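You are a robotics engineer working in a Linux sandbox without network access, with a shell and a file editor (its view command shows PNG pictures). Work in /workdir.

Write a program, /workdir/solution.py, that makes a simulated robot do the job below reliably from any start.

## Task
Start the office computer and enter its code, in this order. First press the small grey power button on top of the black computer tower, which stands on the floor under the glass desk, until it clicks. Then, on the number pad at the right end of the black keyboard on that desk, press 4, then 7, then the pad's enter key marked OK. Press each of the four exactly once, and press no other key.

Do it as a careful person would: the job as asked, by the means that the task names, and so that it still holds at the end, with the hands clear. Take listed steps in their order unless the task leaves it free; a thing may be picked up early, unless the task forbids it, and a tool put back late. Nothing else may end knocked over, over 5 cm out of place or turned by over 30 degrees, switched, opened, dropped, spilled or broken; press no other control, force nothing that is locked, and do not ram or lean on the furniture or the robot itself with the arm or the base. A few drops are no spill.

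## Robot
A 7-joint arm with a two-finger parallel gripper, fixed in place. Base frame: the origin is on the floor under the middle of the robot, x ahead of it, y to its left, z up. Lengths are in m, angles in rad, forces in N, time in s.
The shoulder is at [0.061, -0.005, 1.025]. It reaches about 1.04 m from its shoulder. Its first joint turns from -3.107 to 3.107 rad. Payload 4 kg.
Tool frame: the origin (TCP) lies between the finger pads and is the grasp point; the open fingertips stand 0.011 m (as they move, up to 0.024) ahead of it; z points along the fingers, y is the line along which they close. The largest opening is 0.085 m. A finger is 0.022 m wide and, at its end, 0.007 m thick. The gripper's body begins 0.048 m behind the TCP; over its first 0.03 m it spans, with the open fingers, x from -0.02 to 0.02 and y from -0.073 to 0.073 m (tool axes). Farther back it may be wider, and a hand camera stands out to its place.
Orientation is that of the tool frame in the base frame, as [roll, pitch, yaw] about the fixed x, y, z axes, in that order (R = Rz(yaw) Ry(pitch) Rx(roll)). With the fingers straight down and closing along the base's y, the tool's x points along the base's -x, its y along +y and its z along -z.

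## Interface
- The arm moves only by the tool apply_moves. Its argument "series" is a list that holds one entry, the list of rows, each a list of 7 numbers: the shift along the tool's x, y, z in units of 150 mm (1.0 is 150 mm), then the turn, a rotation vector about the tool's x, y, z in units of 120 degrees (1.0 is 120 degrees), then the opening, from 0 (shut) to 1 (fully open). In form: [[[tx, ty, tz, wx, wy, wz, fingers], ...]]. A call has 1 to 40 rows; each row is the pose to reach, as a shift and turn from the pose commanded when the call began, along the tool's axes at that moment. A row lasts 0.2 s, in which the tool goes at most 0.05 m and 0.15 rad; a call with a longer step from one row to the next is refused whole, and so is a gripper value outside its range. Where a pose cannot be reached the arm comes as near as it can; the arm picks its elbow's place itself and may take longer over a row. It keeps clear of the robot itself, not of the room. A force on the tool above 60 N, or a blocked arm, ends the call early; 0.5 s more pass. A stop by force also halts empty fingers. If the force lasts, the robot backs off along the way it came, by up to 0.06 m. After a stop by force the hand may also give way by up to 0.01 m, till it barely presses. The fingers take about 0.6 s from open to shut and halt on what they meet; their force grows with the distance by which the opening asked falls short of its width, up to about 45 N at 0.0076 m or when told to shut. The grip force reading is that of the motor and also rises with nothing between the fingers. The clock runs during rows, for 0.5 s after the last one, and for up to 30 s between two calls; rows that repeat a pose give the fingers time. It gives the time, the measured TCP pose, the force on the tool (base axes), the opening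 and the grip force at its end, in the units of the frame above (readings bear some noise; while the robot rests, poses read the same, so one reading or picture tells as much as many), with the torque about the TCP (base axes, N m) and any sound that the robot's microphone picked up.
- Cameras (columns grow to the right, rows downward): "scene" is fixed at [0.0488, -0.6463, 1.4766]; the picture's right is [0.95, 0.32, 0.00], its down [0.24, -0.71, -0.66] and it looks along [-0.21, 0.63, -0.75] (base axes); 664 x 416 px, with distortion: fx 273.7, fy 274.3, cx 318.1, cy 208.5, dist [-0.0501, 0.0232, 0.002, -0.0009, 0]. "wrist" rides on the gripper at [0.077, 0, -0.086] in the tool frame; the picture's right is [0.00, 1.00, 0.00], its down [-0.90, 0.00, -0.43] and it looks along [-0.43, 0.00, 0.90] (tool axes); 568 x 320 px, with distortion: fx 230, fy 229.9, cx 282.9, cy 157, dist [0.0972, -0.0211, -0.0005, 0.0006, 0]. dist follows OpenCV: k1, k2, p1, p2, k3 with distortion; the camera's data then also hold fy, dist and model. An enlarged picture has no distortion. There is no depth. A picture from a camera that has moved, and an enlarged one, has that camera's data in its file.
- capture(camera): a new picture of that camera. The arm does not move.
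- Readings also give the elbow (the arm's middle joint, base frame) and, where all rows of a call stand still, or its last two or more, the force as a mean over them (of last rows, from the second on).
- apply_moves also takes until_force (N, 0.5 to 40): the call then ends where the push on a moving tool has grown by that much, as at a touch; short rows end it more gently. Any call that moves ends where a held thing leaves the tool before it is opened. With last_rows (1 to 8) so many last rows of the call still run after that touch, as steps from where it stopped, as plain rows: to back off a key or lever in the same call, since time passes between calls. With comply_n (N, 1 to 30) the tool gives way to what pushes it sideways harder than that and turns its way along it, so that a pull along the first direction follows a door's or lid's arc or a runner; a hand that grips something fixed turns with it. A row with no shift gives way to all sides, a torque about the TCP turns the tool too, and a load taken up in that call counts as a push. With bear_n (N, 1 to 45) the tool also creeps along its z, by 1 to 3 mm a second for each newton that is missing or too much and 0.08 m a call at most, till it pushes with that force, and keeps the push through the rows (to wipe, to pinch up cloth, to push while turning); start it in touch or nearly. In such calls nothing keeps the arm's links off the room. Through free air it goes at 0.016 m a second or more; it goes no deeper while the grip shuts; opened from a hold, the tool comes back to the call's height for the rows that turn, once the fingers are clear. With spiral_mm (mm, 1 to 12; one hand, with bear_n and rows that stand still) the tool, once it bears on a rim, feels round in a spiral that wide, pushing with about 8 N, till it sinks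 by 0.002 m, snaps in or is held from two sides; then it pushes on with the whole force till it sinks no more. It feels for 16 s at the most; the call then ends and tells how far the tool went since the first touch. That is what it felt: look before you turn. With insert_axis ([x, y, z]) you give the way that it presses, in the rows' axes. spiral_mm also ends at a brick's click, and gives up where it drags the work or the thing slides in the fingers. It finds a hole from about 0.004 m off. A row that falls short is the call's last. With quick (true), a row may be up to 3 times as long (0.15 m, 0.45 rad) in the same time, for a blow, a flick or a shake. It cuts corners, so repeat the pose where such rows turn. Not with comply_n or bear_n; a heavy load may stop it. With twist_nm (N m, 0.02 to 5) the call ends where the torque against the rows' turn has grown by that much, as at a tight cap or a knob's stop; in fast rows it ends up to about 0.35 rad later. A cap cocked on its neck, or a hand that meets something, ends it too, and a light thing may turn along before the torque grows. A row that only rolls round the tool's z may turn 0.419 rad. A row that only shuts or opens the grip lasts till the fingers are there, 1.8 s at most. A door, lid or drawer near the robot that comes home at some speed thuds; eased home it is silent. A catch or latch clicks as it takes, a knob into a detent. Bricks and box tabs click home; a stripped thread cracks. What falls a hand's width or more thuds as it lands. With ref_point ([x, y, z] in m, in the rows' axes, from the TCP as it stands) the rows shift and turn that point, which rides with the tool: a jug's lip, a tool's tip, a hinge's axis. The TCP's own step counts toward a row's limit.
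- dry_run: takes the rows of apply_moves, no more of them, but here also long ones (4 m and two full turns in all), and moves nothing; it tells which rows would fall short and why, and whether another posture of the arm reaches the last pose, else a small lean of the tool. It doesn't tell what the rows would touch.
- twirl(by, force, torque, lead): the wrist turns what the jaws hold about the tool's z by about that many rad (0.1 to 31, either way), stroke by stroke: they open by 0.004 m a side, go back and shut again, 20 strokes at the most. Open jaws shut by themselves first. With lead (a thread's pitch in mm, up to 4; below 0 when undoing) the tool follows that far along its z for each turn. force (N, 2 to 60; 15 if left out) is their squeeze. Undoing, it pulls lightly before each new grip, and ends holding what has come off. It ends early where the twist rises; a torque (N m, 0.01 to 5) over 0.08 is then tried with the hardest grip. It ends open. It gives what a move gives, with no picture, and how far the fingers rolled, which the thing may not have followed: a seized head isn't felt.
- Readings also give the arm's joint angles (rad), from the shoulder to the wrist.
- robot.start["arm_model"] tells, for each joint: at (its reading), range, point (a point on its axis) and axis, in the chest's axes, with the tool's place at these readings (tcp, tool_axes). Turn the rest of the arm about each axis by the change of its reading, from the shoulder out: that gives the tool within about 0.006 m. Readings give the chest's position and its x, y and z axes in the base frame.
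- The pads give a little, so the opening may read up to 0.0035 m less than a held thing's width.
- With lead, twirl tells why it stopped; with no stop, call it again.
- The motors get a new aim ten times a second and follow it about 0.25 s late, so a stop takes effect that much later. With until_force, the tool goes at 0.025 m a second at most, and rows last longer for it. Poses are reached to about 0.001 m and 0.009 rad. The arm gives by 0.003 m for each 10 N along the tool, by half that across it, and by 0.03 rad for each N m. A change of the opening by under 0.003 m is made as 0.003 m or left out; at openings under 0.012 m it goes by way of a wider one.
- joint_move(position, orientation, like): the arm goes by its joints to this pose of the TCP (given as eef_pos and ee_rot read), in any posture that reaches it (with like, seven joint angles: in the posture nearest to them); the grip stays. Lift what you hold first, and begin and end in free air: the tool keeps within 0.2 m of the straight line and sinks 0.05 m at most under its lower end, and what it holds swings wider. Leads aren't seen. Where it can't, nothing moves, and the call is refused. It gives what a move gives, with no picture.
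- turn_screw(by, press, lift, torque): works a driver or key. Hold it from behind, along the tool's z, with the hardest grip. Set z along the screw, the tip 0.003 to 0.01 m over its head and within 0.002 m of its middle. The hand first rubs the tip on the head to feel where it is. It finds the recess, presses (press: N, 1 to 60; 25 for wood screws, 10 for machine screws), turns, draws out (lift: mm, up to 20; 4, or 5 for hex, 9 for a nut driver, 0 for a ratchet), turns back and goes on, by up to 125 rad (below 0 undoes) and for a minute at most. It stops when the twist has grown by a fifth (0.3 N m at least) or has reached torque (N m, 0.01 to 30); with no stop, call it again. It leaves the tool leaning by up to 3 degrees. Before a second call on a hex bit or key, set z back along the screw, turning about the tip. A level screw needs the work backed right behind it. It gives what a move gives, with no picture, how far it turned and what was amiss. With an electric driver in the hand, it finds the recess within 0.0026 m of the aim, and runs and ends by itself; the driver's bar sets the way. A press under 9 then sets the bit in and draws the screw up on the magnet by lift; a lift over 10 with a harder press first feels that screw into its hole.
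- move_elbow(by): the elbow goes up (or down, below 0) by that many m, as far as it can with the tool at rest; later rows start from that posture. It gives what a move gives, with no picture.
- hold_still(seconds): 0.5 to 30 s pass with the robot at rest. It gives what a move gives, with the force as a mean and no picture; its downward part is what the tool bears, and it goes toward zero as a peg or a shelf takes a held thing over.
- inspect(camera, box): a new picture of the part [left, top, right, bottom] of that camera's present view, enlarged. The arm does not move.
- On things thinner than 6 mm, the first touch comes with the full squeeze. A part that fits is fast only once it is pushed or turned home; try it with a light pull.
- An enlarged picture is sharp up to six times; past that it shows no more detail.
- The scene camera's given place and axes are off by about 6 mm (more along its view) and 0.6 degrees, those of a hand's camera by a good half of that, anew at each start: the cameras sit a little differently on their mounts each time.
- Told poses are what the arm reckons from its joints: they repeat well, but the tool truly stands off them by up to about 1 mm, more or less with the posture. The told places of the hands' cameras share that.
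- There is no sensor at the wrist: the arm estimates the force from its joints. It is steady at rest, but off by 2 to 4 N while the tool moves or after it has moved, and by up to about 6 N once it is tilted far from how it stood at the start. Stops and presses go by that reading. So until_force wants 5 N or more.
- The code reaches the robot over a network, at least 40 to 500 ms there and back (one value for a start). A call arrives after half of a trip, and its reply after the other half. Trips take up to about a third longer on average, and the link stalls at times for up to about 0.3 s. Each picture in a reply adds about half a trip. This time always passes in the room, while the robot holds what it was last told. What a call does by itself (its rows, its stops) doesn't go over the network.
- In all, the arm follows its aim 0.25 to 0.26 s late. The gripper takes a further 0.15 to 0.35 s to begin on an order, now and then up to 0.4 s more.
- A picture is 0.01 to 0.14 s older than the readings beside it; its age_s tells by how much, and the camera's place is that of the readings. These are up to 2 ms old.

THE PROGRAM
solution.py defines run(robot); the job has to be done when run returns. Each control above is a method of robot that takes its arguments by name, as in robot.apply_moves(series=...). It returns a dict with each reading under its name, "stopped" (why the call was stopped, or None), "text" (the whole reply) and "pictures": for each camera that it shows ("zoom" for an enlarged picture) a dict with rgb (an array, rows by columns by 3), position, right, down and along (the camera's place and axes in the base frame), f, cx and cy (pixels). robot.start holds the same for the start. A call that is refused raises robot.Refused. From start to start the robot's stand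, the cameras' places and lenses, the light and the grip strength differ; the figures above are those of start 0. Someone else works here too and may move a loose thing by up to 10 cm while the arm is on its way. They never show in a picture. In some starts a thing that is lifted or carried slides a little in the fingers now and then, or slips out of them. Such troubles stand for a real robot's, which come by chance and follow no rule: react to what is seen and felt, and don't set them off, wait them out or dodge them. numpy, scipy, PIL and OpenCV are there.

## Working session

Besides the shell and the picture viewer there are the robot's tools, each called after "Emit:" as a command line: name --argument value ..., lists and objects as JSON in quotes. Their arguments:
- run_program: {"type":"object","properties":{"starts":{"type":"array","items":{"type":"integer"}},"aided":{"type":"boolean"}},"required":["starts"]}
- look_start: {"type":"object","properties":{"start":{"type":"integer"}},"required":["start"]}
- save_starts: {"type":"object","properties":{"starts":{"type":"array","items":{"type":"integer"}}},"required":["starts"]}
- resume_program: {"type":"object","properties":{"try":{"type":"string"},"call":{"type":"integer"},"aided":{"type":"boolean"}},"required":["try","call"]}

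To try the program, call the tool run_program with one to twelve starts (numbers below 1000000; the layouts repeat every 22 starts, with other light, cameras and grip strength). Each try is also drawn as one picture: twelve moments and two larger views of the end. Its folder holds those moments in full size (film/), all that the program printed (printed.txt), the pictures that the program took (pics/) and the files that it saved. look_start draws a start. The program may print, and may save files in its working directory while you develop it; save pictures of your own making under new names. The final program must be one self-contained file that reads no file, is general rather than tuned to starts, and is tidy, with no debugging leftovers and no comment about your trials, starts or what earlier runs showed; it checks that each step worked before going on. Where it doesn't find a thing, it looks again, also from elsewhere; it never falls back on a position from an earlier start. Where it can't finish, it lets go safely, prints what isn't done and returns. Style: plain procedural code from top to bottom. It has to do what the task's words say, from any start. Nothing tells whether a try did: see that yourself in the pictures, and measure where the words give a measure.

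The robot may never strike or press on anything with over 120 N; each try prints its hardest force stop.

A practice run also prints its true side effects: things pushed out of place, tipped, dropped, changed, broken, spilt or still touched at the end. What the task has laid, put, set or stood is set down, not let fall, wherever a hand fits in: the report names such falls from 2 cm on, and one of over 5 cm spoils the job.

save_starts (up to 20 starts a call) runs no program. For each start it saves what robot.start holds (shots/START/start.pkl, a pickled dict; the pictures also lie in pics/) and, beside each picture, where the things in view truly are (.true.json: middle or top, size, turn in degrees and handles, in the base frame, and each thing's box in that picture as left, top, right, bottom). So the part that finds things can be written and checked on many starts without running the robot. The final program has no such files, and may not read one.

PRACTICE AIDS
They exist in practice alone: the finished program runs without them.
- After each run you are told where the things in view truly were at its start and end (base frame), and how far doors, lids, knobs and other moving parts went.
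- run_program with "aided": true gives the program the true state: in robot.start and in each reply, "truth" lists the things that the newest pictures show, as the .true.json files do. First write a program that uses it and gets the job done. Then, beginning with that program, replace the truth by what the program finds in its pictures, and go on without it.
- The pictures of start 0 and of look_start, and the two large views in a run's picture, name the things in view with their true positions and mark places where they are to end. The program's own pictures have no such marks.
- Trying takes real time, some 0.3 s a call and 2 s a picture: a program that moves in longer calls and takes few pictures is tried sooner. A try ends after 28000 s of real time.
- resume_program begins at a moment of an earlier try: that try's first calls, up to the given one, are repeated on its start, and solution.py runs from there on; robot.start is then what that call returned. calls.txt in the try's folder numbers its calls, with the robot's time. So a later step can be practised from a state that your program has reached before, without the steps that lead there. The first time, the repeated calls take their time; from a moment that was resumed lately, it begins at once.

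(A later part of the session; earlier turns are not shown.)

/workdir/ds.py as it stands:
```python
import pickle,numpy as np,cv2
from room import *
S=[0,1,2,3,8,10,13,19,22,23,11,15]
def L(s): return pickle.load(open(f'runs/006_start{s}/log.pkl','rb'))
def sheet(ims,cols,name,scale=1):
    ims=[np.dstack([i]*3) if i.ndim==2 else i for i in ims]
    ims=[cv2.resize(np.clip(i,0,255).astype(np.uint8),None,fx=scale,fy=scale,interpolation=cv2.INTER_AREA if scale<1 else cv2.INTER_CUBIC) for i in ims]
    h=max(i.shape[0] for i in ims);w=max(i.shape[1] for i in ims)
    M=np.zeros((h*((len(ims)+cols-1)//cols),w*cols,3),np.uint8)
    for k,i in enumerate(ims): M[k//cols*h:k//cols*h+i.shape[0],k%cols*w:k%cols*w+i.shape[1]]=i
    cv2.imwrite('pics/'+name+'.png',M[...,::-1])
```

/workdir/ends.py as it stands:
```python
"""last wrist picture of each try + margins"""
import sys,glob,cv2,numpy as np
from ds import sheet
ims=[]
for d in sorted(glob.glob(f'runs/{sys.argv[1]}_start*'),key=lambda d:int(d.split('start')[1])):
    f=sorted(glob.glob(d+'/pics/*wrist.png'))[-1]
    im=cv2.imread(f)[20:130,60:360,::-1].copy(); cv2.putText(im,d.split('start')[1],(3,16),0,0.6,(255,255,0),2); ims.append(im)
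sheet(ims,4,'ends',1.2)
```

View /workdir/pics/ends.png

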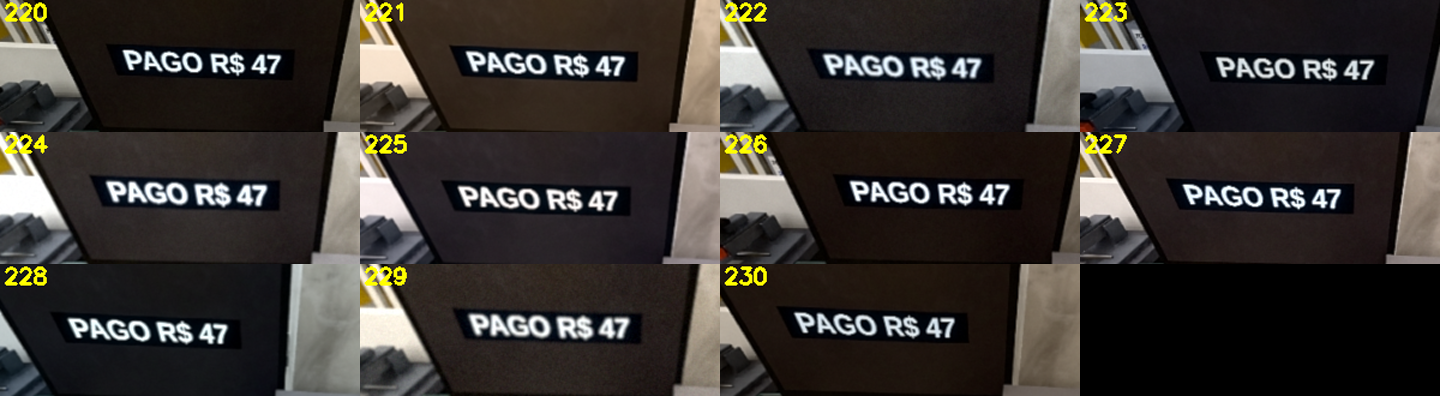

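View /workdir/runs/021_start226/film.png

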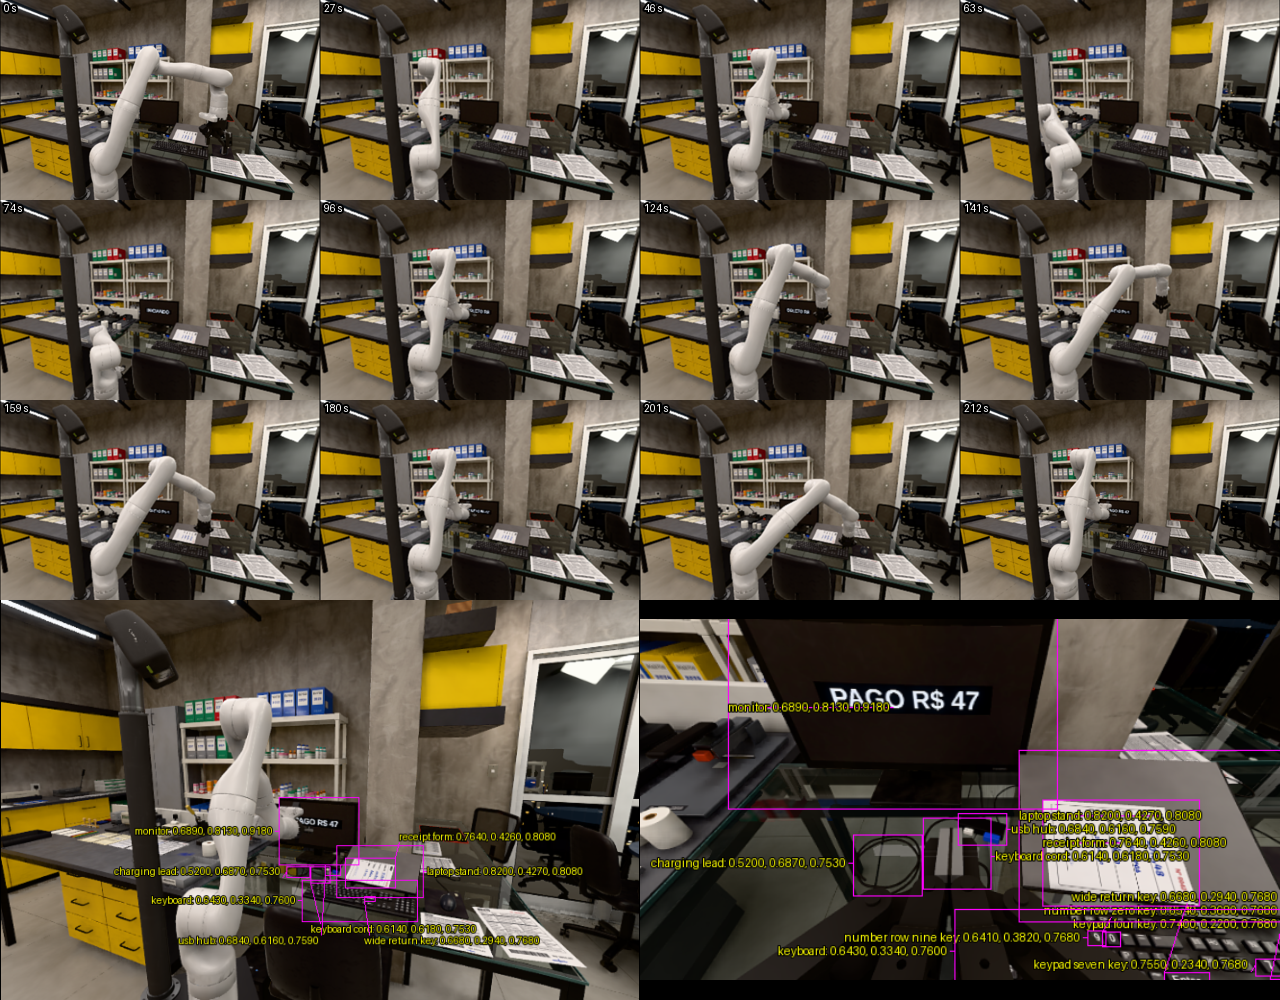

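Emit:
run_program --starts '[231,232,233,234,235,236,237,238,239,240,241]'

```text
start 231: the program ran to its end; ended at 209 s after 90 calls; force stops 0; side effects: none; picture: runs/022_start231/film.png
truly, at the start (base frame, m): keypad four key middle [0.629, -0.268, 0.768], slid to -0.0 (shut 0.0, open 0.002); keypad seven key middle [0.649, -0.268, 0.768], slid to -0.0 (shut 0.0, open 0.002); keypad enter key middle [0.607, -0.324, 0.768], slid to -0.0 (shut 0.0, open 0.002); number row three key middle [0.675, 0.029, 0.768], slid to -0.0 (shut 0.0, open 0.002); number row four key middle [0.675, 0.01, 0.768], slid to -0.0 (shut 0.0, open 0.002); number row two key middle [0.675, 0.047, 0.768], slid to -0.0 (shut 0.0, open 0.002); number row five key middle [0.674, -0.009, 0.768], slid to -0.0 (shut 0.0, open 0.002); number row one key middle [0.676, 0.066, 0.768], slid to -0.0 (shut 0.0, open 0.002); number row six key middle [0.674, -0.027, 0.768], slid to -0.0 (shut 0.0, open 0.002); number row seven key middle [0.674, -0.046, 0.768], slid to -0.0 (shut 0.0, open 0.002); number row eight key middle [0.673, -0.065, 0.768], slid to -0.0 (shut 0.0, open 0.002); keyboard middle [0.641, -0.118, 0.76], turned -91.0 degrees; number row nine key middle [0.673, -0.083, 0.768], slid to -0.0 (shut 0.0, open 0.002); number row zero key middle [0.673, -0.102, 0.768], slid to -0.0 (shut 0.0, open 0.002); wide return key middle [0.631, -0.165, 0.768], slid to -0.0 (shut 0.0, open 0.002); keypad zero key middle [0.588, -0.267, 0.768], slid to -0.0 (shut 0.0, open 0.002)
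truly, at the end (base frame, m): keypad four key middle [0.629, -0.268, 0.768], slid to -0.0 (shut 0.0, open 0.002); keypad seven key middle [0.649, -0.268, 0.768], slid to -0.0 (shut 0.0, open 0.002); keypad enter key middle [0.607, -0.324, 0.768], slid to -0.0 (shut 0.0, open 0.002); number row five key middle [0.674, -0.009, 0.768], slid to -0.0 (shut 0.0, open 0.002); number row four key middle [0.675, 0.01, 0.768], slid to -0.0 (shut 0.0, open 0.002); number row six key middle [0.674, -0.027, 0.768], slid to -0.0 (shut 0.0, open 0.002); number row three key middle [0.675, 0.029, 0.768], slid to -0.0 (shut 0.0, open 0.002); number row seven key middle [0.674, -0.046, 0.768], slid to -0.0 (shut 0.0, open 0.002); number row two key middle [0.675, 0.047, 0.768], slid to -0.0 (shut 0.0, open 0.002); number row eight key middle [0.673, -0.065, 0.768], slid to -0.0 (shut 0.0, open 0.002); number row one key middle [0.676, 0.066, 0.768], slid to -0.0 (shut 0.0, open 0.002); number row nine key middle [0.673, -0.083, 0.768], slid to -0.0 (shut 0.0, open 0.002); number row zero key middle [0.673, -0.102, 0.768], slid to -0.0 (shut 0.0, open 0.002); keyboard middle [0.641, -0.118, 0.76], turned -91.0 degrees; wide return key middle [0.631, -0.165, 0.768], slid to -0.0 (shut 0.0, open 0.002); receipt form middle [0.791, -0.14, 0.808], its own corners [[0.872, -0.053, 0.833], [0.731, -0.038, 0.783], [0.711, -0.227, 0.783], [0.852, -0.242, 0.833]], 97% lying open
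truly, parts that move: keypad four key slides from 0 (shut) to 2 (open) mm: -0 at the start, -0 to 2 on the way, -0 at the end; keypad seven key slides from 0 (shut) to 2 (open) mm: -0 at the start, -0 to 2 on the way, -0 at the end; keypad enter key slides from 0 (shut) to 2 (open) mm: -0 at the start, -0 to 2 on the way, -0 at the end; number row three key slides from 0 (shut) to 2 (open) mm: -0 at the start, -0 to -0 on the way, -0 at the end; number row four key slides from 0 (shut) to 2 (open) mm: -0 at the start, -0 to -0 on the way, -0 at the end; number row two key slides from 0 (shut) to 2 (open) mm: -0 at the start, -0 to -0 on the way, -0 at the end; number row five key slides from 0 (shut) to 2 (open) mm: -0 at the start, -0 to -0 on the way, -0 at the end; number row one key slides from 0 (shut) to 2 (open) mm: -0 at the start, -0 to -0 on the way, -0 at the end
Pressed the power button, 4, 7 and OK; the screen answered each.

start 232: the program ran to its end; ended at 177 s after 91 calls; force stops 0; side effects: none; picture: runs/022_start232/film.png
truly, at the start (base frame, m): computer power key middle [0.54, 0.34, 0.373], slid to -0.0 (shut 0.0, open 0.002); keypad four key middle [0.629, -0.268, 0.768], slid to -0.0 (shut 0.0, open 0.002); keypad seven key middle [0.649, -0.268, 0.768], slid to -0.0 (shut 0.0, open 0.002); keypad enter key middle [0.607, -0.324, 0.768], slid to -0.0 (shut 0.0, open 0.002); number row three key middle [0.675, 0.029, 0.768], slid to -0.0 (shut 0.0, open 0.002); number row two key middle [0.675, 0.047, 0.768], slid to -0.0 (shut 0.0, open 0.002); number row four key middle [0.675, 0.01, 0.768], slid to -0.0 (shut 0.0, open 0.002); number row one key middle [0.676, 0.066, 0.768], slid to -0.0 (shut 0.0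, open 0.002); number row five key middle [0.674, -0.009, 0.768], slid to -0.0 (shut 0.0, open 0.002); number row six key middle [0.674, -0.027, 0.768], slid to -0.0 (shut 0.0, open 0.002); number row seven key middle [0.674, -0.046, 0.768], slid to -0.0 (shut 0.0, open 0.002); number row eight key middle [0.673, -0.065, 0.768], slid to -0.0 (shut 0.0, open 0.002); number row nine key middle [0.673, -0.083, 0.768], slid to -0.0 (shut 0.0, open 0.002); keyboard middle [0.641, -0.118, 0.76], turned -91.0 degrees; number row zero key middle [0.673, -0.102, 0.768], slid to -0.0 (shut 0.0, open 0.002); wide return key middle [0.631, -0.165, 0.768], slid to -0.0 (shut 0.0, open 0.002)
truly, at the end (base frame, m): computer power key middle [0.54, 0.34, 0.373], slid to -0.0 (shut 0.0, open 0.002); keypad four key middle [0.629, -0.268, 0.768], slid to -0.0 (shut 0.0, open 0.002); keypad seven key middle [0.649, -0.268, 0.768], slid to -0.0 (shut 0.0, open 0.002); keypad enter key middle [0.607, -0.324, 0.768], slid to -0.0 (shut 0.0, open 0.002); number row five key middle [0.674, -0.009, 0.768], slid to -0.0 (shut 0.0, open 0.002); keyboard middle [0.641, -0.118, 0.76], turned -91.0 degrees; wide return key middle [0.631, -0.165, 0.768], slid to -0.0 (shut 0.0, open 0.002); receipt form middle [0.791, -0.14, 0.808], its own corners [[0.872, -0.053, 0.833], [0.731, -0.038, 0.783], [0.711, -0.227, 0.783], [0.852, -0.242, 0.833]], 97% lying open; laptop stand middle [0.832, -0.178, 0.808], turned -96.0 degrees; keypad zero key middle [0.588, -0.267, 0.768], slid to -0.0 (shut 0.0, open 0.002); keypad one key middle [0.608, -0.267, 0.768], slid to -0.0 (shut 0.0, open 0.002); keyboard cord middle [0.821, 0.102, 0.753]; keypad two key middle [0.608, -0.286, 0.768], slid to -0.0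 (shut 0.0, open 0.002); keypad five key middle [0.628, -0.287, 0.768], slid to -0.0 (shut 0.0, open 0.002); keypad eight key middle [0.649, -0.287, 0.768], slid to -0.0 (shut 0.0, open 0.002); usb hub middle [0.869, 0.052, 0.759], turned -110.0 degrees
truly, parts that move: computer power key slides from 0 (shut) to 2 (open) mm: -0 at the start, -0 to 2 on the way, -0 at the end; keypad four key slides from 0 (shut) to 2 (open) mm: -0 at the start, -0 to 2 on the way, -0 at the end; keypad seven key slides from 0 (shut) to 2 (open) mm: -0 at the start, -0 to 2 on the way, -0 at the end; keypad enter key slides from 0 (shut) to 2 (open) mm: -0 at the start, -0 to 2 on the way, -0 at the end; number row three key slides from 0 (shut) to 2 (open) mm: -0 at the start, -0 to -0 on the way, -0 at the end; number row two key slides from 0 (shut) to 2 (open) mm: -0 at the start, -0 to -0 on the way, -0 at the end; number row four key slides from 0 (shut) to 2 (open) mm: -0 at the start, -0 to -0 on the way, -0 at the end; number row one key slides from 0 (shut) to 2 (open) mm: -0 at the start, -0 to -0 on the way, -0 at the end
Pressed the power button, 4, 7 and OK; the screen answered each.

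start 233: the program ran to its end; ended at 202 s after 90 calls; force stops 0; side effects: none; picture: runs/022_start233/film.png
truly, at the start (base frame, m): computer power key middle [0.59, 0.29, 0.373], slid to -0.0 (shut 0.0, open 0.002); keypad four key middle [0.679, -0.318, 0.768], slid to -0.0 (shut 0.0, open 0.002); keypad seven key middle [0.699, -0.318, 0.768], slid to -0.0 (shut 0.0, open 0.002); keypad enter key middle [0.657, -0.374, 0.768], slid to -0.0 (shut 0.0, open 0.002); keypad zero key middle [0.638, -0.317, 0.768], slid to -0.0 (shut 0.0, open 0.002); keypad one key middle [0.658, -0.318, 0.768], slid to -0.0 (shut 0.0, open 0.002); wide return key middle [0.681, -0.215, 0.768], slid to -0.0 (shut 0.0, open 0.002); keypad two key middle [0.658, -0.336, 0.768], slid to -0.0 (shut 0.0, open 0.002); keypad clear key middle [0.637, -0.373, 0.768], slid to -0.0 (shut 0.0, open 0.002); keypad three key middle [0.658, -0.355, 0.768], slid to -0.0 (shut 0.0, open 0.002); keypad five key middle [0.678, -0.337, 0.768], slid to -0.0 (shut 0.0, open 0.002); keypad six key middle [0.678, -0.355, 0.768], slid to -0.0 (shut 0.0, open 0.002); keyboard middle [0.691, -0.168, 0.76], turned -91.0 degrees; keypad eight key middle [0.699, -0.337, 0.768], slid to -0.0 (shut 0.0, open 0.002); keypad nine key middle [0.699, -0.356, 0.768], slid to -0.0 (shut 0.0, open 0.002); number row zero key middle [0.723, -0.152, 0.768], slid to -0.0 (shut 0.0, open 0.002)
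truly, at the end (base frame, m): computer power key middle [0.59, 0.29, 0.373], slid to -0.0 (shut 0.0, open 0.002); keypad four key middle [0.679, -0.318, 0.768], slid to -0.0 (shut 0.0, open 0.002); keypad seven key middle [0.699, -0.318, 0.768], slid to -0.0 (shut 0.0, open 0.002); keypad enter key middle [0.657, -0.374, 0.768], slid to -0.0 (shut 0.0, open 0.002); number row two key middle [0.725, -0.003, 0.768], slid to -0.0 (shut 0.0, open 0.002); number row one key middle [0.726, 0.016, 0.768], slid to -0.0 (shut 0.0, open 0.002); number row three key middle [0.725, -0.021, 0.768], slid to -0.0 (shut 0.0, open 0.002); number row four key middle [0.725, -0.04, 0.768], slid to -0.0 (shut 0.0, open 0.002); number row five key middle [0.724, -0.059, 0.768], slid to -0.0 (shut 0.0, open 0.002); number row six key middle [0.724, -0.077, 0.768], slid to -0.0 (shut 0.0, open 0.002); number row seven key middle [0.724, -0.096, 0.768], slid to -0.0 (shut 0.0, open 0.002); number row eight key middle [0.723, -0.115, 0.768], slid to -0.0 (shut 0.0, open 0.002); number row nine key middle [0.723, -0.133, 0.768], slid to -0.0 (shut 0.0, open 0.002); keyboard middle [0.691, -0.168, 0.76], turned -91.0 degrees; wide return key middle [0.681, -0.215, 0.768], slid to -0.0 (shut 0.0, open 0.002); receipt form middle [0.841, -0.19, 0.808], its own corners [[0.922, -0.103, 0.833], [0.781, -0.088, 0.783], [0.761, -0.277, 0.783], [0.902, -0.292, 0.833]], 97% lying open
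truly, parts that move: computer power key slides from 0 (shut) to 2 (open) mm: -0 at the start, -0 to 2 on the way, -0 at the end; keypad four key slides from 0 (shut) to 2 (open) mm: -0 at the start, -0 to 2 on the way, -0 at the end; keypad seven key slides from 0 (shut) to 2 (open) mm: -0 at the start, -0 to 2 on the way, -0 at the end; keypad enter key slides from 0 (shut) to 2 (open) mm: -0 at the start, -0 to 2 on the way, -0 at the end; keypad zero key slides from 0 (shut) to 2 (open) mm: -0 at the start, -0 to -0 on the way, -0 at the end; keypad one key slides from 0 (shut) to 2 (open) mm: -0 at the start, -0 to -0 on the way, -0 at the end; wide return key slides from 0 (shut) to 2 (open) mm: -0 at the start, -0 to -0 on the way, -0 at the end; keypad two key slides from 0 (shut) to 2 (open) mm: -0 at the start, -0 to -0 on the way, -0 at the end
Pressed the power button, 4, 7 and OK; the screen answered each.

start 234: the program ran to its end; ended at 215 s after 90 calls; force stops 0; side effects: none; picture: runs/022_start234/film.png
truly, at the start (base frame, m): computer power key middle [0.59, 0.29, 0.373], slid to -0.0 (shut 0.0, open 0.002); keypad enter key middle [0.657, -0.374, 0.768], slid to -0.0 (shut 0.0, open 0.002); wide return key middle [0.681, -0.215, 0.768], slid to -0.0 (shut 0.0, open 0.002); keyboard middle [0.691, -0.168, 0.76], turned -91.0 degrees; number row eight key middle [0.723, -0.115, 0.768], slid to -0.0 (shut 0.0, open 0.002); number row seven key middle [0.724, -0.096, 0.768], slid to -0.0 (shut 0.0, open 0.002); number row nine key middle [0.723, -0.133, 0.768], slid to -0.0 (shut 0.0, open 0.002); number row six key middle [0.724, -0.077, 0.768], slid to -0.0 (shut 0.0, open 0.002); number row zero key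 middle [0.723, -0.152, 0.768], slid to -0.0 (shut 0.0, open 0.002); number row five key middle [0.724, -0.059, 0.768], slid to -0.0 (shut 0.0, open 0.002); number row four key middle [0.725, -0.04, 0.768], slid to -0.0 (shut 0.0, open 0.002); number row three key middle [0.725, -0.021, 0.768], slid to -0.0 (shut 0.0, open 0.002); number row two key middle [0.725, -0.003, 0.768], slid to -0.0 (shut 0.0, open 0.002); number row one key middle [0.726, 0.016, 0.768], slid to -0.0 (shut 0.0, open 0.002); keypad three key middle [0.658, -0.355, 0.768], slid to -0.0 (shut 0.0, open 0.002); keypad clear key middle [0.637, -0.373, 0.768], slid to -0.0 (shut 0.0, open 0.002)
truly, at the end (base frame, m): computer power key middle [0.59, 0.29, 0.373], slid to -0.0 (shut 0.0, open 0.002); keypad four key middle [0.679, -0.318, 0.768], slid to -0.0 (shut 0.0, open 0.002); keypad seven key middle [0.699, -0.318, 0.768], slid to -0.0 (shut 0.0, open 0.002); keypad enter key middle [0.657, -0.374, 0.768], slid to -0.0 (shut 0.0, open 0.002); number row two key middle [0.725, -0.003, 0.768], slid to -0.0 (shut 0.0, open 0.002); number row one key middle [0.726, 0.016, 0.768], slid to -0.0 (shut 0.0, open 0.002); number row three key middle [0.725, -0.021, 0.768], slid to -0.0 (shut 0.0, open 0.002); number row four key middle [0.725, -0.04, 0.768], slid to -0.0 (shut 0.0, open 0.002); number row five key middle [0.724, -0.059, 0.768], slid to -0.0 (shut 0.0, open 0.002); number row six key middle [0.724, -0.077, 0.768], slid to -0.0 (shut 0.0, open 0.002); number row seven key middle [0.724, -0.096, 0.768], slid to -0.0 (shut 0.0, open 0.002); number row eight key middle [0.723, -0.115, 0.768], slid to -0.0 (shut 0.0, open 0.002); number row nine key middle [0.723, -0.134, 0.768],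 slid to -0.0 (shut 0.0, open 0.002); number row zero key middle [0.723, -0.152, 0.768], slid to -0.0 (shut 0.0, open 0.002); keyboard middle [0.691, -0.168, 0.76], turned -91.0 degrees; wide return key middle [0.681, -0.215, 0.768], slid to -0.0 (shut 0.0, open 0.002)
truly, parts that move: computer power key slides from 0 (shut) to 2 (open) mm: -0 at the start, -0 to 2 on the way, -0 at the end; keypad enter key slides from 0 (shut) to 2 (open) mm: -0 at the start, -0 to 2 on the way, -0 at the end; wide return key slides from 0 (shut) to 2 (open) mm: -0 at the start, -0 to -0 on the way, -0 at the end; number row eight key slides from 0 (shut) to 2 (open) mm: -0 at the start, -0 to -0 on the way, -0 at the end; number row seven key slides from 0 (shut) to 2 (open) mm: -0 at the start, -0 to -0 on the way, -0 at the end; number row nine key slides from 0 (shut) to 2 (open) mm: -0 at the start, -0 to -0 on the way, -0 at the end; number row six key slides from 0 (shut) to 2 (open) mm: -0 at the start, -0 to -0 on the way, -0 at the end; number row zero key slides from 0 (shut) to 2 (open) mm: -0 at the start, -0 to -0 on the way, -0 at the end
Pressed the power button, 4, 7 and OK; the screen answered each.

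start 235: the program ran to its end; ended at 226 s after 90 calls; force stops 0; side effects: none; picture: runs/022_start235/film.png
truly, at the start (base frame, m): computer power key middle [0.59, 0.29, 0.373], slid to -0.0 (shut 0.0, open 0.002); keypad four key middle [0.679, -0.318, 0.768], slid to -0.0 (shut 0.0, open 0.002); keypad seven key middle [0.699, -0.318, 0.768], slid to -0.0 (shut 0.0, open 0.002); keypad enter key middle [0.657, -0.373, 0.768], slid to -0.0 (shut 0.0, open 0.002); payment slip middle [0.593, -0.498, 0.75], its own corners [[0.504, -0.402, 0.75], [0.504, -0.594, 0.751], [0.682, -0.594, 0.75], [0.682, -0.402, 0.75]], 100% lying open; keypad clear key middle [0.637, -0.373, 0.768], slid to -0.0 (shut 0.0, open 0.002); keypad zero key middle [0.638, -0.317, 0.768], slid to -0.0 (shut 0.0, open 0.002); keypad three key middle [0.658, -0.355, 0.768], slid to -0.0 (shut 0.0, open 0.002)
truly, at the end (base frame, m): computer power key middle [0.59, 0.29, 0.373], slid to -0.0 (shut 0.0, open 0.002); keypad four key middle [0.679, -0.318, 0.768], slid to -0.0 (shut 0.0, open 0.002); keypad seven key middle [0.699, -0.318, 0.768], slid to -0.0 (shut 0.0, open 0.002); keypad enter key middle [0.657, -0.373, 0.768], slid to -0.0 (shut 0.0, open 0.002); number row two key middle [0.725, -0.002, 0.768], slid to -0.0 (shut 0.0, open 0.002); number row one key middle [0.726, 0.016, 0.768], slid to -0.0 (shut 0.0, open 0.002); number row three key middle [0.725, -0.021, 0.768], slid to -0.0 (shut 0.0, open 0.002); number row four key middle [0.725, -0.04, 0.768], slid to -0.0 (shut 0.0, open 0.002); number row five key middle [0.724, -0.058, 0.768], slid to -0.0 (shut 0.0, open 0.002); number row six key middle [0.724, -0.077, 0.768], slid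 to -0.0 (shut 0.0, open 0.002); number row seven key middle [0.724, -0.096, 0.768], slid to -0.0 (shut 0.0, open 0.002); number row eight key middle [0.723, -0.115, 0.768], slid to -0.0 (shut 0.0, open 0.002); number row nine key middle [0.723, -0.133, 0.768], slid to -0.0 (shut 0.0, open 0.002); number row zero key middle [0.723, -0.152, 0.768], slid to -0.0 (shut 0.0, open 0.002); keyboard middle [0.691, -0.168, 0.76], turned -91.0 degrees; wide return key middle [0.681, -0.214, 0.768], slid to -0.0 (shut 0.0, open 0.002)
truly, parts that move: computer power key slides from 0 (shut) to 2 (open) mm: -0 at the start, -0 to 2 on the way, -0 at the end; keypad four key slides from 0 (shut) to 2 (open) mm: -0 at the start, -0 to 2 on the way, -0 at the end; keypad seven key slides from 0 (shut) to 2 (open) mm: -0 at the start, -0 to 2 on the way, -0 at the end; keypad enter key slides from 0 (shut) to 2 (open) mm: -0 at the start, -0 to 2 on the way, -0 at the end; keypad clear key slides from 0 (shut) to 2 (open) mm: -0 at the start, -0 to -0 on the way, -0 at the end; keypad zero key slides from 0 (shut) to 2 (open) mm: -0 at the start, -0 to -0 on the way, -0 at the end; keypad three key slides from 0 (shut) to 2 (open) mm: -0 at the start, -0 to -0 on the way, -0 at the end; number row two key slides from 0 (shut) to 2 (open) mm: -0 at the start, -0 to -0 on the way, -0 at the end
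Pressed the power button, 4, 7 and OK; the screen answered each.

start 236: the program ran to its end; ended at 212 s after 90 calls; force stops 0; side effects: none; picture: runs/022_start236/film.png
truly, at the start (base frame, m): computer power key middle [0.59, 0.29, 0.373], slid to -0.0 (shut 0.0, open 0.002); keypad four key middle [0.679, -0.318, 0.768], slid to -0.0 (shut 0.0, open 0.002); keypad seven key middle [0.699, -0.318, 0.768], slid to -0.0 (shut 0.0, open 0.002); keypad enter key middle [0.657, -0.374, 0.768], slid to -0.0 (shut 0.0, open 0.002)
truly, at the end (base frame, m): computer power key middle [0.59, 0.29, 0.373], slid to -0.0 (shut 0.0, open 0.002); keypad four key middle [0.679, -0.318, 0.768], slid to -0.0 (shut 0.0, open 0.002); keypad seven key middle [0.699, -0.318, 0.768], slid to -0.0 (shut 0.0, open 0.002); keypad enter key middle [0.657, -0.374, 0.768], slid to -0.0 (shut 0.0, open 0.002); number row two key middle [0.725, -0.003, 0.768], slid to -0.0 (shut 0.0, open 0.002); keyboard middle [0.691, -0.168, 0.76], turned -91.0 degrees; wide return key middle [0.681, -0.215, 0.768], slid to -0.0 (shut 0.0, open 0.002); receipt form middle [0.841, -0.19, 0.808], its own corners [[0.922, -0.103, 0.833], [0.781, -0.088, 0.783], [0.761, -0.277, 0.783], [0.902, -0.292, 0.833]], 97% lying open; keyboard cord middle [0.871, 0.052, 0.753]; charging lead middle [0.853, 0.168, 0.753]; usb hub middle [0.919, 0.002, 0.759], turned -110.0 degrees; laptop stand middle [0.882, -0.228, 0.808], turned -96.0 degrees; keypad zero key middle [0.638, -0.317, 0.768], slid to -0.0 (shut 0.0, open 0.002); keypad one key middle [0.658, -0.318, 0.768], slid to -0.0 (shut 0.0, open 0.002); keypad two key middle [0.658, -0.336, 0.768], slid to -0.0 (shut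 0.0, open 0.002); keypad five key middle [0.678, -0.337, 0.768], slid to -0.0 (shut 0.0, open 0.002)
truly, parts that move: computer power key slides from 0 (shut) to 2 (open) mm: -0 at the start, -0 to 2 on the way, -0 at the end; keypad four key slides from 0 (shut) to 2 (open) mm: -0 at the start, -0 to 2 on the way, -0 at the end; keypad seven key slides from 0 (shut) to 2 (open) mm: -0 at the start, -0 to 2 on the way, -0 at the end; keypad enter key slides from 0 (shut) to 2 (open) mm: -0 at the start, -0 to 2 on the way, -0 at the end; number row two key slides from 0 (shut) to 2 (open) mm: -0 at the start, -0 to -0 on the way, -0 at the end; number row three key slides from 0 (shut) to 2 (open) mm: -0 at the start, -0 to -0 on the way, -0 at the end; number row one key slides from 0 (shut) to 2 (open) mm: -0 at the start, -0 to -0 on the way, -0 at the end; number row four key slides from 0 (shut) to 2 (open) mm: -0 at the start, -0 to -0 on the way, -0 at the end
Pressed the power button, 4, 7 and OK; the screen answered each.

start 237: the program ran to its end; ended at 221 s after 90 calls; force stops 0; side effects: none; picture: runs/022_start237/film.png
truly, at the start (base frame, m): computer power key middle [0.59, 0.29, 0.373], slid to -0.0 (shut 0.0, open 0.002); keypad four key middle [0.679, -0.318, 0.768], slid to -0.0 (shut 0.0, open 0.002); keypad seven key middle [0.699, -0.318, 0.768], slid to -0.0 (shut 0.0, open 0.002); keypad enter key middle [0.657, -0.374, 0.768], slid to -0.0 (shut 0.0, open 0.002); number row one key middle [0.726, 0.016, 0.768], slid to -0.0 (shut 0.0, open 0.002); number row two key middle [0.725, -0.003, 0.768], slid to -0.0 (shut 0.0, open 0.002); number row three key middle [0.725, -0.021, 0.768], slid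 to -0.0 (shut 0.0, open 0.002); number row four key middle [0.725, -0.04, 0.768], slid to -0.0 (shut 0.0, open 0.002); number row five key middle [0.724, -0.059, 0.768], slid to -0.0 (shut 0.0, open 0.002); number row six key middle [0.724, -0.077, 0.768], slid to -0.0 (shut 0.0, open 0.002); number row seven key middle [0.724, -0.096, 0.768], slid to -0.0 (shut 0.0, open 0.002); number row eight key middle [0.723, -0.115, 0.768], slid to -0.0 (shut 0.0, open 0.002); number row nine key middle [0.723, -0.133, 0.768], slid to -0.0 (shut 0.0, open 0.002)
truly, at the end (base frame, m): computer power key middle [0.59, 0.29, 0.373], slid to -0.0 (shut 0.0, open 0.002); keypad four key middle [0.679, -0.318, 0.768], slid to -0.0 (shut 0.0, open 0.002); keypad seven key middle [0.699, -0.318, 0.768], slid to -0.0 (shut 0.0, open 0.002); keypad enter key middle [0.657, -0.374, 0.768], slid to -0.0 (shut 0.0, open 0.002); number row two key middle [0.725, -0.003, 0.768], slid to -0.0 (shut 0.0, open 0.002); number row one key middle [0.726, 0.016, 0.768], slid to -0.0 (shut 0.0, open 0.002); number row three key middle [0.725, -0.021, 0.768], slid to -0.0 (shut 0.0, open 0.002); number row four key middle [0.725, -0.04, 0.768], slid to -0.0 (shut 0.0, open 0.002); number row five key middle [0.724, -0.059, 0.768], slid to -0.0 (shut 0.0, open 0.002); number row six key middle [0.724, -0.077, 0.768], slid to -0.0 (shut 0.0, open 0.002); number row seven key middle [0.724, -0.096, 0.768], slid to -0.0 (shut 0.0, open 0.002); number row eight key middle [0.723, -0.115, 0.768], slid to -0.0 (shut 0.0, open 0.002); number row nine key middle [0.723, -0.134, 0.768], slid to -0.0 (shut 0.0, open 0.002); number row zero key middle [0.723, -0.152, 0.768], slid to -0.0 (shut 0.0, open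 0.002); keyboard middle [0.691, -0.168, 0.76], turned -91.0 degrees; wide return key middle [0.681, -0.215, 0.768], slid to -0.0 (shut 0.0, open 0.002)
truly, parts that move: computer power key slides from 0 (shut) to 2 (open) mm: -0 at the start, -0 to 2 on the way, -0 at the end; keypad four key slides from 0 (shut) to 2 (open) mm: -0 at the start, -0 to 2 on the way, -0 at the end; keypad seven key slides from 0 (shut) to 2 (open) mm: -0 at the start, -0 to 2 on the way, -0 at the end; keypad enter key slides from 0 (shut) to 2 (open) mm: -0 at the start, -0 to 2 on the way, -0 at the end; number row one key slides from 0 (shut) to 2 (open) mm: -0 at the start, -0 to -0 on the way, -0 at the end; number row two key slides from 0 (shut) to 2 (open) mm: -0 at the start, -0 to -0 on the way, -0 at the end; number row three key slides from 0 (shut) to 2 (open) mm: -0 at the start, -0 to -0 on the way, -0 at the end; number row four key slides from 0 (shut) to 2 (open) mm: -0 at the start, -0 to -0 on the way, -0 at the end
Pressed the power button, 4, 7 and OK; the screen answered each.

start 238: the program ran to its end; ended at 191 s after 90 calls; force stops 0; side effects: none; picture: runs/022_start238/film.png
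truly, at the start (base frame, m): computer power key middle [0.54, 0.34, 0.373], slid to -0.0 (shut 0.0, open 0.002); keypad four key middle [0.629, -0.268, 0.768], slid to -0.0 (shut 0.0, open 0.002); keypad seven key middle [0.649, -0.268, 0.768], slid to -0.0 (shut 0.0, open 0.002); keypad enter key middle [0.607, -0.324, 0.768], slid to -0.0 (shut 0.0, open 0.002); number row one key middle [0.676, 0.066, 0.768], slid to -0.0 (shut 0.0, open 0.002); number row two key middle [0.675, 0.047, 0.768], slid to -0.0 (shut 0.0, open 0.002); number row three key middle [0.675, 0.029, 0.768], slid to -0.0 (shut 0.0, open 0.002); number row four key middle [0.675, 0.01, 0.768], slid to -0.0 (shut 0.0, open 0.002); number row five key middle [0.674, -0.009, 0.768], slid to -0.0 (shut 0.0, open 0.002); number row six key middle [0.674, -0.027, 0.768], slid to -0.0 (shut 0.0, open 0.002); number row seven key middle [0.674, -0.046, 0.768], slid to -0.0 (shut 0.0, open 0.002); number row eight key middle [0.673, -0.065, 0.768], slid to -0.0 (shut 0.0, open 0.002); number row nine key middle [0.673, -0.083, 0.768], slid to -0.0 (shut 0.0, open 0.002)
truly, at the end (base frame, m): keypad four key middle [0.629, -0.268, 0.768], slid to -0.0 (shut 0.0, open 0.002); keypad seven key middle [0.649, -0.268, 0.768], slid to -0.0 (shut 0.0, open 0.002); keypad enter key middle [0.607, -0.324, 0.768], slid to -0.0 (shut 0.0, open 0.002); number row four key middle [0.675, 0.01, 0.768], slid to -0.0 (shut 0.0, open 0.002); number row five key middle [0.674, -0.009, 0.768], slid to -0.0 (shut 0.0, open 0.002); number row three key middle [0.675, 0.029, 0.768], slid to -0.0 (shut 0.0, open 0.002); number row six key middle [0.674, -0.027, 0.768], slid to -0.0 (shut 0.0, open 0.002); number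 row two key middle [0.675, 0.047, 0.768], slid to -0.0 (shut 0.0, open 0.002); number row seven key middle [0.674, -0.046, 0.768], slid to -0.0 (shut 0.0, open 0.002); number row eight key middle [0.673, -0.065, 0.768], slid to -0.0 (shut 0.0, open 0.002); number row nine key middle [0.673, -0.083, 0.768], slid to -0.0 (shut 0.0, open 0.002); number row zero key middle [0.673, -0.102, 0.768], slid to -0.0 (shut 0.0, open 0.002); keyboard middle [0.641, -0.118, 0.76], turned -91.0 degrees; wide return key middle [0.631, -0.165, 0.768], slid to -0.0 (shut 0.0, open 0.002); receipt form middle [0.791, -0.14, 0.808], its own corners [[0.872, -0.053, 0.833], [0.731, -0.038, 0.783], [0.711, -0.227, 0.783], [0.852, -0.242, 0.833]], 97% lying open; keyboard cord middle [0.821, 0.102, 0.753]
truly, parts that move: computer power key slides from 0 (shut) to 2 (open) mm: -0 at the start, -0 to 2 on the way, -0 at the end; keypad four key slides from 0 (shut) to 2 (open) mm: -0 at the start, -0 to 2 on the way, -0 at the end; keypad seven key slides from 0 (shut) to 2 (open) mm: -0 at the start, -0 to 2 on the way, -0 at the end; keypad enter key slides from 0 (shut) to 2 (open) mm: -0 at the start, -0 to 2 on the way, -0 at the end; number row one key slides from 0 (shut) to 2 (open) mm: -0 at the start, -0 to -0 on the way, -0 at the end; number row two key slides from 0 (shut) to 2 (open) mm: -0 at the start, -0 to -0 on the way, -0 at the end; number row three key slides from 0 (shut) to 2 (open) mm: -0 at the start, -0 to -0 on the way, -0 at the end; number row four key slides from 0 (shut) to 2 (open) mm: -0 at the start, -0 to -0 on the way, -0 at the end
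Pressed the power button, 4, 7 and OK; the screen answered each.

start 239: the program ran to its end; ended at 206 s after 90 calls; force stops 0; side effects: none; picture: runs/022_start239/film.png
truly, at the start (base frame, m): computer power key middle [0.59, 0.29, 0.373], slid to -0.0 (shut 0.0, open 0.002); keypad four key middle [0.679, -0.318, 0.768], slid to -0.0 (shut 0.0, open 0.002); keypad seven key middle [0.699, -0.318, 0.768], slid to -0.0 (shut 0.0, open 0.002); keypad enter key middle [0.657, -0.374, 0.768], slid to -0.0 (shut 0.0, open 0.002); number row one key middle [0.726, 0.016, 0.768], slid to -0.0 (shut 0.0, open 0.002); number row two key middle [0.725, -0.003, 0.768], slid to -0.0 (shut 0.0, open 0.002); number row three key middle [0.725, -0.021, 0.768], slid to -0.0 (shut 0.0, open 0.002); number row four key middle [0.725, -0.04, 0.768], slid to -0.0 (shut 0.0, open 0.002); number row five key middle [0.724, -0.059, 0.768], slid to -0.0 (shut 0.0, open 0.002); number row six key middle [0.724, -0.077, 0.768], slid to -0.0 (shut 0.0, open 0.002); number row seven key middle [0.724, -0.096, 0.768], slid to -0.0 (shut 0.0, open 0.002); number row eight key middle [0.723, -0.115, 0.768], slid to -0.0 (shut 0.0, open 0.002); number row nine key middle [0.723, -0.133, 0.768], slid to -0.0 (shut 0.0, open 0.002); keyboard middle [0.691, -0.168, 0.76], turned -91.0 degrees; number row zero key middle [0.723, -0.152, 0.768], slid to -0.0 (shut 0.0, open 0.002); wide return key middle [0.681, -0.215, 0.768], slid to -0.0 (shut 0.0, open 0.002)
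truly, at the end (base frame, m): computer power key middle [0.59, 0.29, 0.373], slid to -0.0 (shut 0.0, open 0.002); keypad four key middle [0.679, -0.318, 0.768], slid to -0.0 (shut 0.0, open 0.002); keypad seven key middle [0.699, -0.318, 0.768], slid to -0.0 (shut 0.0, open 0.002); keypad enter key middle [0.657, -0.374, 0.768], slid to -0.0 (shut 0.0, open 0.002); number row two key middle [0.725, -0.003, 0.768], slid to -0.0 (shut 0.0, open 0.002); number row one key middle [0.726, 0.016, 0.768], slid to -0.0 (shut 0.0, open 0.002); number row three key middle [0.725, -0.021, 0.768], slid to -0.0 (shut 0.0, open 0.002); number row four key middle [0.725, -0.04, 0.768], slid to -0.0 (shut 0.0, open 0.002); number row five key middle [0.724, -0.059, 0.768], slid to -0.0 (shut 0.0, open 0.002); number row six key middle [0.724, -0.077, 0.768], slid to -0.0 (shut 0.0, open 0.002); number row seven key middle [0.724, -0.096, 0.768], slid to -0.0 (shut 0.0, open 0.002); number row eight key middle [0.723, -0.115, 0.768], slid to -0.0 (shut 0.0, open 0.002); number row nine key middle [0.723, -0.134, 0.768], slid to -0.0 (shut 0.0, open 0.002); number row zero key middle [0.723, -0.152, 0.768], slid to -0.0 (shut 0.0, open 0.002); keyboard middle [0.691, -0.168, 0.76], turned -91.0 degrees; wide return key middle [0.681, -0.215, 0.768], slid to -0.0 (shut 0.0, open 0.002)
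truly, parts that move: computer power key slides from 0 (shut) to 2 (open) mm: -0 at the start, -0 to 2 on the way, -0 at the end; keypad four key slides from 0 (shut) to 2 (open) mm: -0 at the start, -0 to 2 on the way, -0 at the end; keypad seven key slides from 0 (shut) to 2 (open) mm: -0 at the start, -0 to 2 on the way, -0 at the end; keypad enter key slides from 0 (shut) to 2 (open) mm: -0 at the start, -0 to 2 on the way, -0 at the end; number row one key slides from 0 (shut) to 2 (open) mm: -0 at the start, -0 to -0 on the way, -0 at the end; number row two key slides from 0 (shut) to 2 (open) mm: -0 at the start, -0 to -0 on the way, -0 at the end; number row three key slides from 0 (shut) to 2 (open) mm: -0 at the start, -0 to -0 on the way, -0 at the end; number row four key slides from 0 (shut) to 2 (open) mm: -0 at the start, -0 to -0 on the way, -0 at the end
Pressed the power button, 4, 7 and OK; the screen answered each.

start 240: the program ran to its end; ended at 191 s after 90 calls; force stops 0; side effects: none; picture: runs/022_start240/film.png
truly, at the start (base frame, m): computer power key middle [0.59, 0.29, 0.373], slid to -0.0 (shut 0.0, open 0.002); keypad four key middle [0.679, -0.318, 0.768], slid to -0.0 (shut 0.0, open 0.002); keypad seven key middle [0.699, -0.318, 0.768], slid to -0.0 (shut 0.0, open 0.002); number row one key middle [0.726, 0.016, 0.768], slid to -0.0 (shut 0.0, open 0.002); number row two key middle [0.725, -0.003, 0.768], slid to -0.0 (shut 0.0, open 0.002); number row three key middle [0.725, -0.021, 0.768], slid to -0.0 (shut 0.0, open 0.002); number row four key middle [0.725, -0.04, 0.768], slid to -0.0 (shut 0.0, open 0.002); number row five key middle [0.724, -0.059, 0.768], slid to -0.0 (shut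 0.0, open 0.002); number row six key middle [0.724, -0.077, 0.768], slid to -0.0 (shut 0.0, open 0.002); keyboard middle [0.691, -0.168, 0.76], turned -91.0 degrees; wide return key middle [0.681, -0.215, 0.768], slid to -0.0 (shut 0.0, open 0.002); keyboard cord middle [0.871, 0.052, 0.753]; charging lead middle [0.853, 0.168, 0.753]; receipt form middle [0.841, -0.19, 0.808], its own corners [[0.922, -0.103, 0.833], [0.781, -0.088, 0.783], [0.761, -0.277, 0.783], [0.902, -0.292, 0.833]], 97% lying open; keypad zero key middle [0.638, -0.317, 0.768], slid to -0.0 (shut 0.0, open 0.002); keypad one key middle [0.658, -0.318, 0.768], slid to -0.0 (shut 0.0, open 0.002)
truly, at the end (base frame, m): computer power key middle [0.59, 0.29, 0.373], slid to -0.0 (shut 0.0, open 0.002); keypad four key middle [0.679, -0.318, 0.768], slid to -0.0 (shut 0.0, open 0.002); keypad seven key middle [0.699, -0.318, 0.768], slid to -0.0 (shut 0.0, open 0.002); keypad enter key middle [0.657, -0.374, 0.768], slid to -0.0 (shut 0.0, open 0.002); keyboard middle [0.691, -0.168, 0.76], turned -91.0 degrees; wide return key middle [0.681, -0.215, 0.768], slid to -0.0 (shut 0.0, open 0.002); receipt form middle [0.841, -0.19, 0.808], its own corners [[0.922, -0.103, 0.833], [0.781, -0.088, 0.783], [0.761, -0.277, 0.783], [0.902, -0.292, 0.833]], 97% lying open; keyboard cord middle [0.871, 0.052, 0.753]; charging lead middle [0.853, 0.168, 0.753]; usb hub middle [0.919, 0.002, 0.759], turned -110.0 degrees; laptop stand middle [0.882, -0.228, 0.808], turned -96.0 degrees; keypad zero key middle [0.638, -0.317, 0.768], slid to -0.0 (shut 0.0, open 0.002); keypad one key middle [0.658, -0.318, 0.768], slid to -0.0 (shut 0.0, open 0.002); keypad two key middle [0.658, -0.336, 0.768], slid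 to -0.0 (shut 0.0, open 0.002); keypad five key middle [0.678, -0.337, 0.768], slid to -0.0 (shut 0.0, open 0.002); keypad eight key middle [0.699, -0.337, 0.768], slid to -0.0 (shut 0.0, open 0.002)
truly, parts that move: computer power key slides from 0 (shut) to 2 (open) mm: -0 at the start, -0 to 2 on the way, -0 at the end; keypad four key slides from 0 (shut) to 2 (open) mm: -0 at the start, -0 to 2 on the way, -0 at the end; keypad seven key slides from 0 (shut) to 2 (open) mm: -0 at the start, -0 to 2 on the way, -0 at the end; number row one key slides from 0 (shut) to 2 (open) mm: -0 at the start, -0 to -0 on the way, -0 at the end; number row two key slides from 0 (shut) to 2 (open) mm: -0 at the start, -0 to -0 on the way, -0 at the end; number row three key slides from 0 (shut) to 2 (open) mm: -0 at the start, -0 to -0 on the way, -0 at the end; number row four key slides from 0 (shut) to 2 (open) mm: -0 at the start, -0 to -0 on the way, -0 at the end; number row five key slides from 0 (shut) to 2 (open) mm: -0 at the start, -0 to -0 on the way, -0 at the end
Pressed the power button, 4, 7 and OK; the screen answered each.

start 241: the program ran to its end; ended at 218 s after 90 calls; force stops 0; side effects: none; picture: runs/022_start241/film.png
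truly, at the start (base frame, m): computer power key middle [0.59, 0.29, 0.373], slid to -0.0 (shut 0.0, open 0.002); keypad four key middle [0.679, -0.318, 0.768], slid to -0.0 (shut 0.0, open 0.002); keypad seven key middle [0.699, -0.318, 0.768], slid to -0.0 (shut 0.0, open 0.002); keypad enter key middle [0.657, -0.374, 0.768], slid to -0.0 (shut 0.0, open 0.002); number row five key middle [0.724, -0.059, 0.768], slid to -0.0 (shut 0.0, open 0.002); number row six key middle [0.724, -0.077, 0.768], slid to -0.0 (shut 0.0, open 0.002); keyboard middle [0.691, -0.168, 0.76], turned -91.0 degrees; number row four key middle [0.725, -0.04, 0.768], slid to -0.0 (shut 0.0, open 0.002); number row seven key middle [0.724, -0.096, 0.768], slid to -0.0 (shut 0.0, open 0.002); number row three key middle [0.725, -0.021, 0.768], slid to -0.0 (shut 0.0, open 0.002); number row eight key middle [0.723, -0.115, 0.768], slid to -0.0 (shut 0.0, open 0.002); number row two key middle [0.725, -0.003, 0.768], slid to -0.0 (shut 0.0, open 0.002); number row nine key middle [0.723, -0.133, 0.768], slid to -0.0 (shut 0.0, open 0.002); wide return key middle [0.681, -0.215, 0.768], slid to -0.0 (shut 0.0, open 0.002); number row one key middle [0.726, 0.016, 0.768], slid to -0.0 (shut 0.0, open 0.002); number row zero key middle [0.723, -0.152, 0.768], slid to -0.0 (shut 0.0, open 0.002)
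truly, at the end (base frame, m): computer power key middle [0.59, 0.29, 0.373], slid to -0.0 (shut 0.0, open 0.002); keypad four key middle [0.679, -0.318, 0.768], slid to -0.0 (shut 0.0, open 0.002); keypad seven key middle [0.699, -0.318, 0.768], slid to -0.0 (shut 0.0, open 0.002); keypad enter key middle [0.657, -0.374, 0.768], slid to -0.0 (shut 0.0, open 0.002); number row two key middle [0.725, -0.003, 0.768], slid to -0.0 (shut 0.0, open 0.002); keyboard middle [0.691, -0.168, 0.76], turned -91.0 degrees; wide return key middle [0.681, -0.215, 0.768], slid to -0.0 (shut 0.0, open 0.002); receipt form middle [0.841, -0.19, 0.808], its own corners [[0.922, -0.103, 0.833], [0.781, -0.088, 0.783], [0.761, -0.277, 0.783], [0.902, -0.292, 0.833]], 97% lying open; keyboard cord middle [0.871, 0.052, 0.753]; charging lead middle [0.853, 0.168, 0.753]; usb hub middle [0.919, 0.002, 0.759], turned -110.0 degrees; laptop stand middle [0.882, -0.228, 0.808], turned -96.0 degrees; keypad zero key middle [0.638, -0.317, 0.768], slid to -0.0 (shut 0.0, open 0.002); keypad one key middle [0.658, -0.318, 0.768], slid to -0.0 (shut 0.0, open 0.002); keypad two key middle [0.658, -0.336, 0.768], slid to -0.0 (shut 0.0, open 0.002); keypad five key middle [0.678, -0.337, 0.768], slid to -0.0 (shut 0.0, open 0.002)
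truly, parts that move: computer power key slides from 0 (shut) to 2 (open) mm: -0 at the start, -0 to 2 on the way, -0 at the end; keypad four key slides from 0 (shut) to 2 (open) mm: -0 at the start, -0 to 2 on the way, -0 at the end; keypad seven key slides from 0 (shut) to 2 (open) mm: -0 at the start, -0 to 2 on the way, -0 at the end; keypad enter key slides from 0 (shut) to 2 (open) mm: -0 at the start, -0 to 2 on the way, -0 at the end; number row five key slides from 0 (shut) to 2 (open) mm: -0 at the start, -0 to -0 on the way, -0 at the end; number row six key slides from 0 (shut) to 2 (open) mm: -0 at the start, -0 to -0 on the way, -0 at the end; number row four key slides from 0 (shut) to 2 (open) mm: -0 at the start, -0 to -0 on the way, -0 at the end; number row seven key slides from 0 (shut) to 2 (open) mm: -0 at the start, -0 to -0 on the way, -0 at the end
Pressed the power button, 4, 7 and OK; the screen answered each.
```

```bash
cd /workdir && python ends.py 022 && md5sum solution.py final_v1.py
```

```text
9aa5a988710ccff44b164760b909a618  solution.py
9aa5a988710ccff44b164760b909a618  final_v1.py
```

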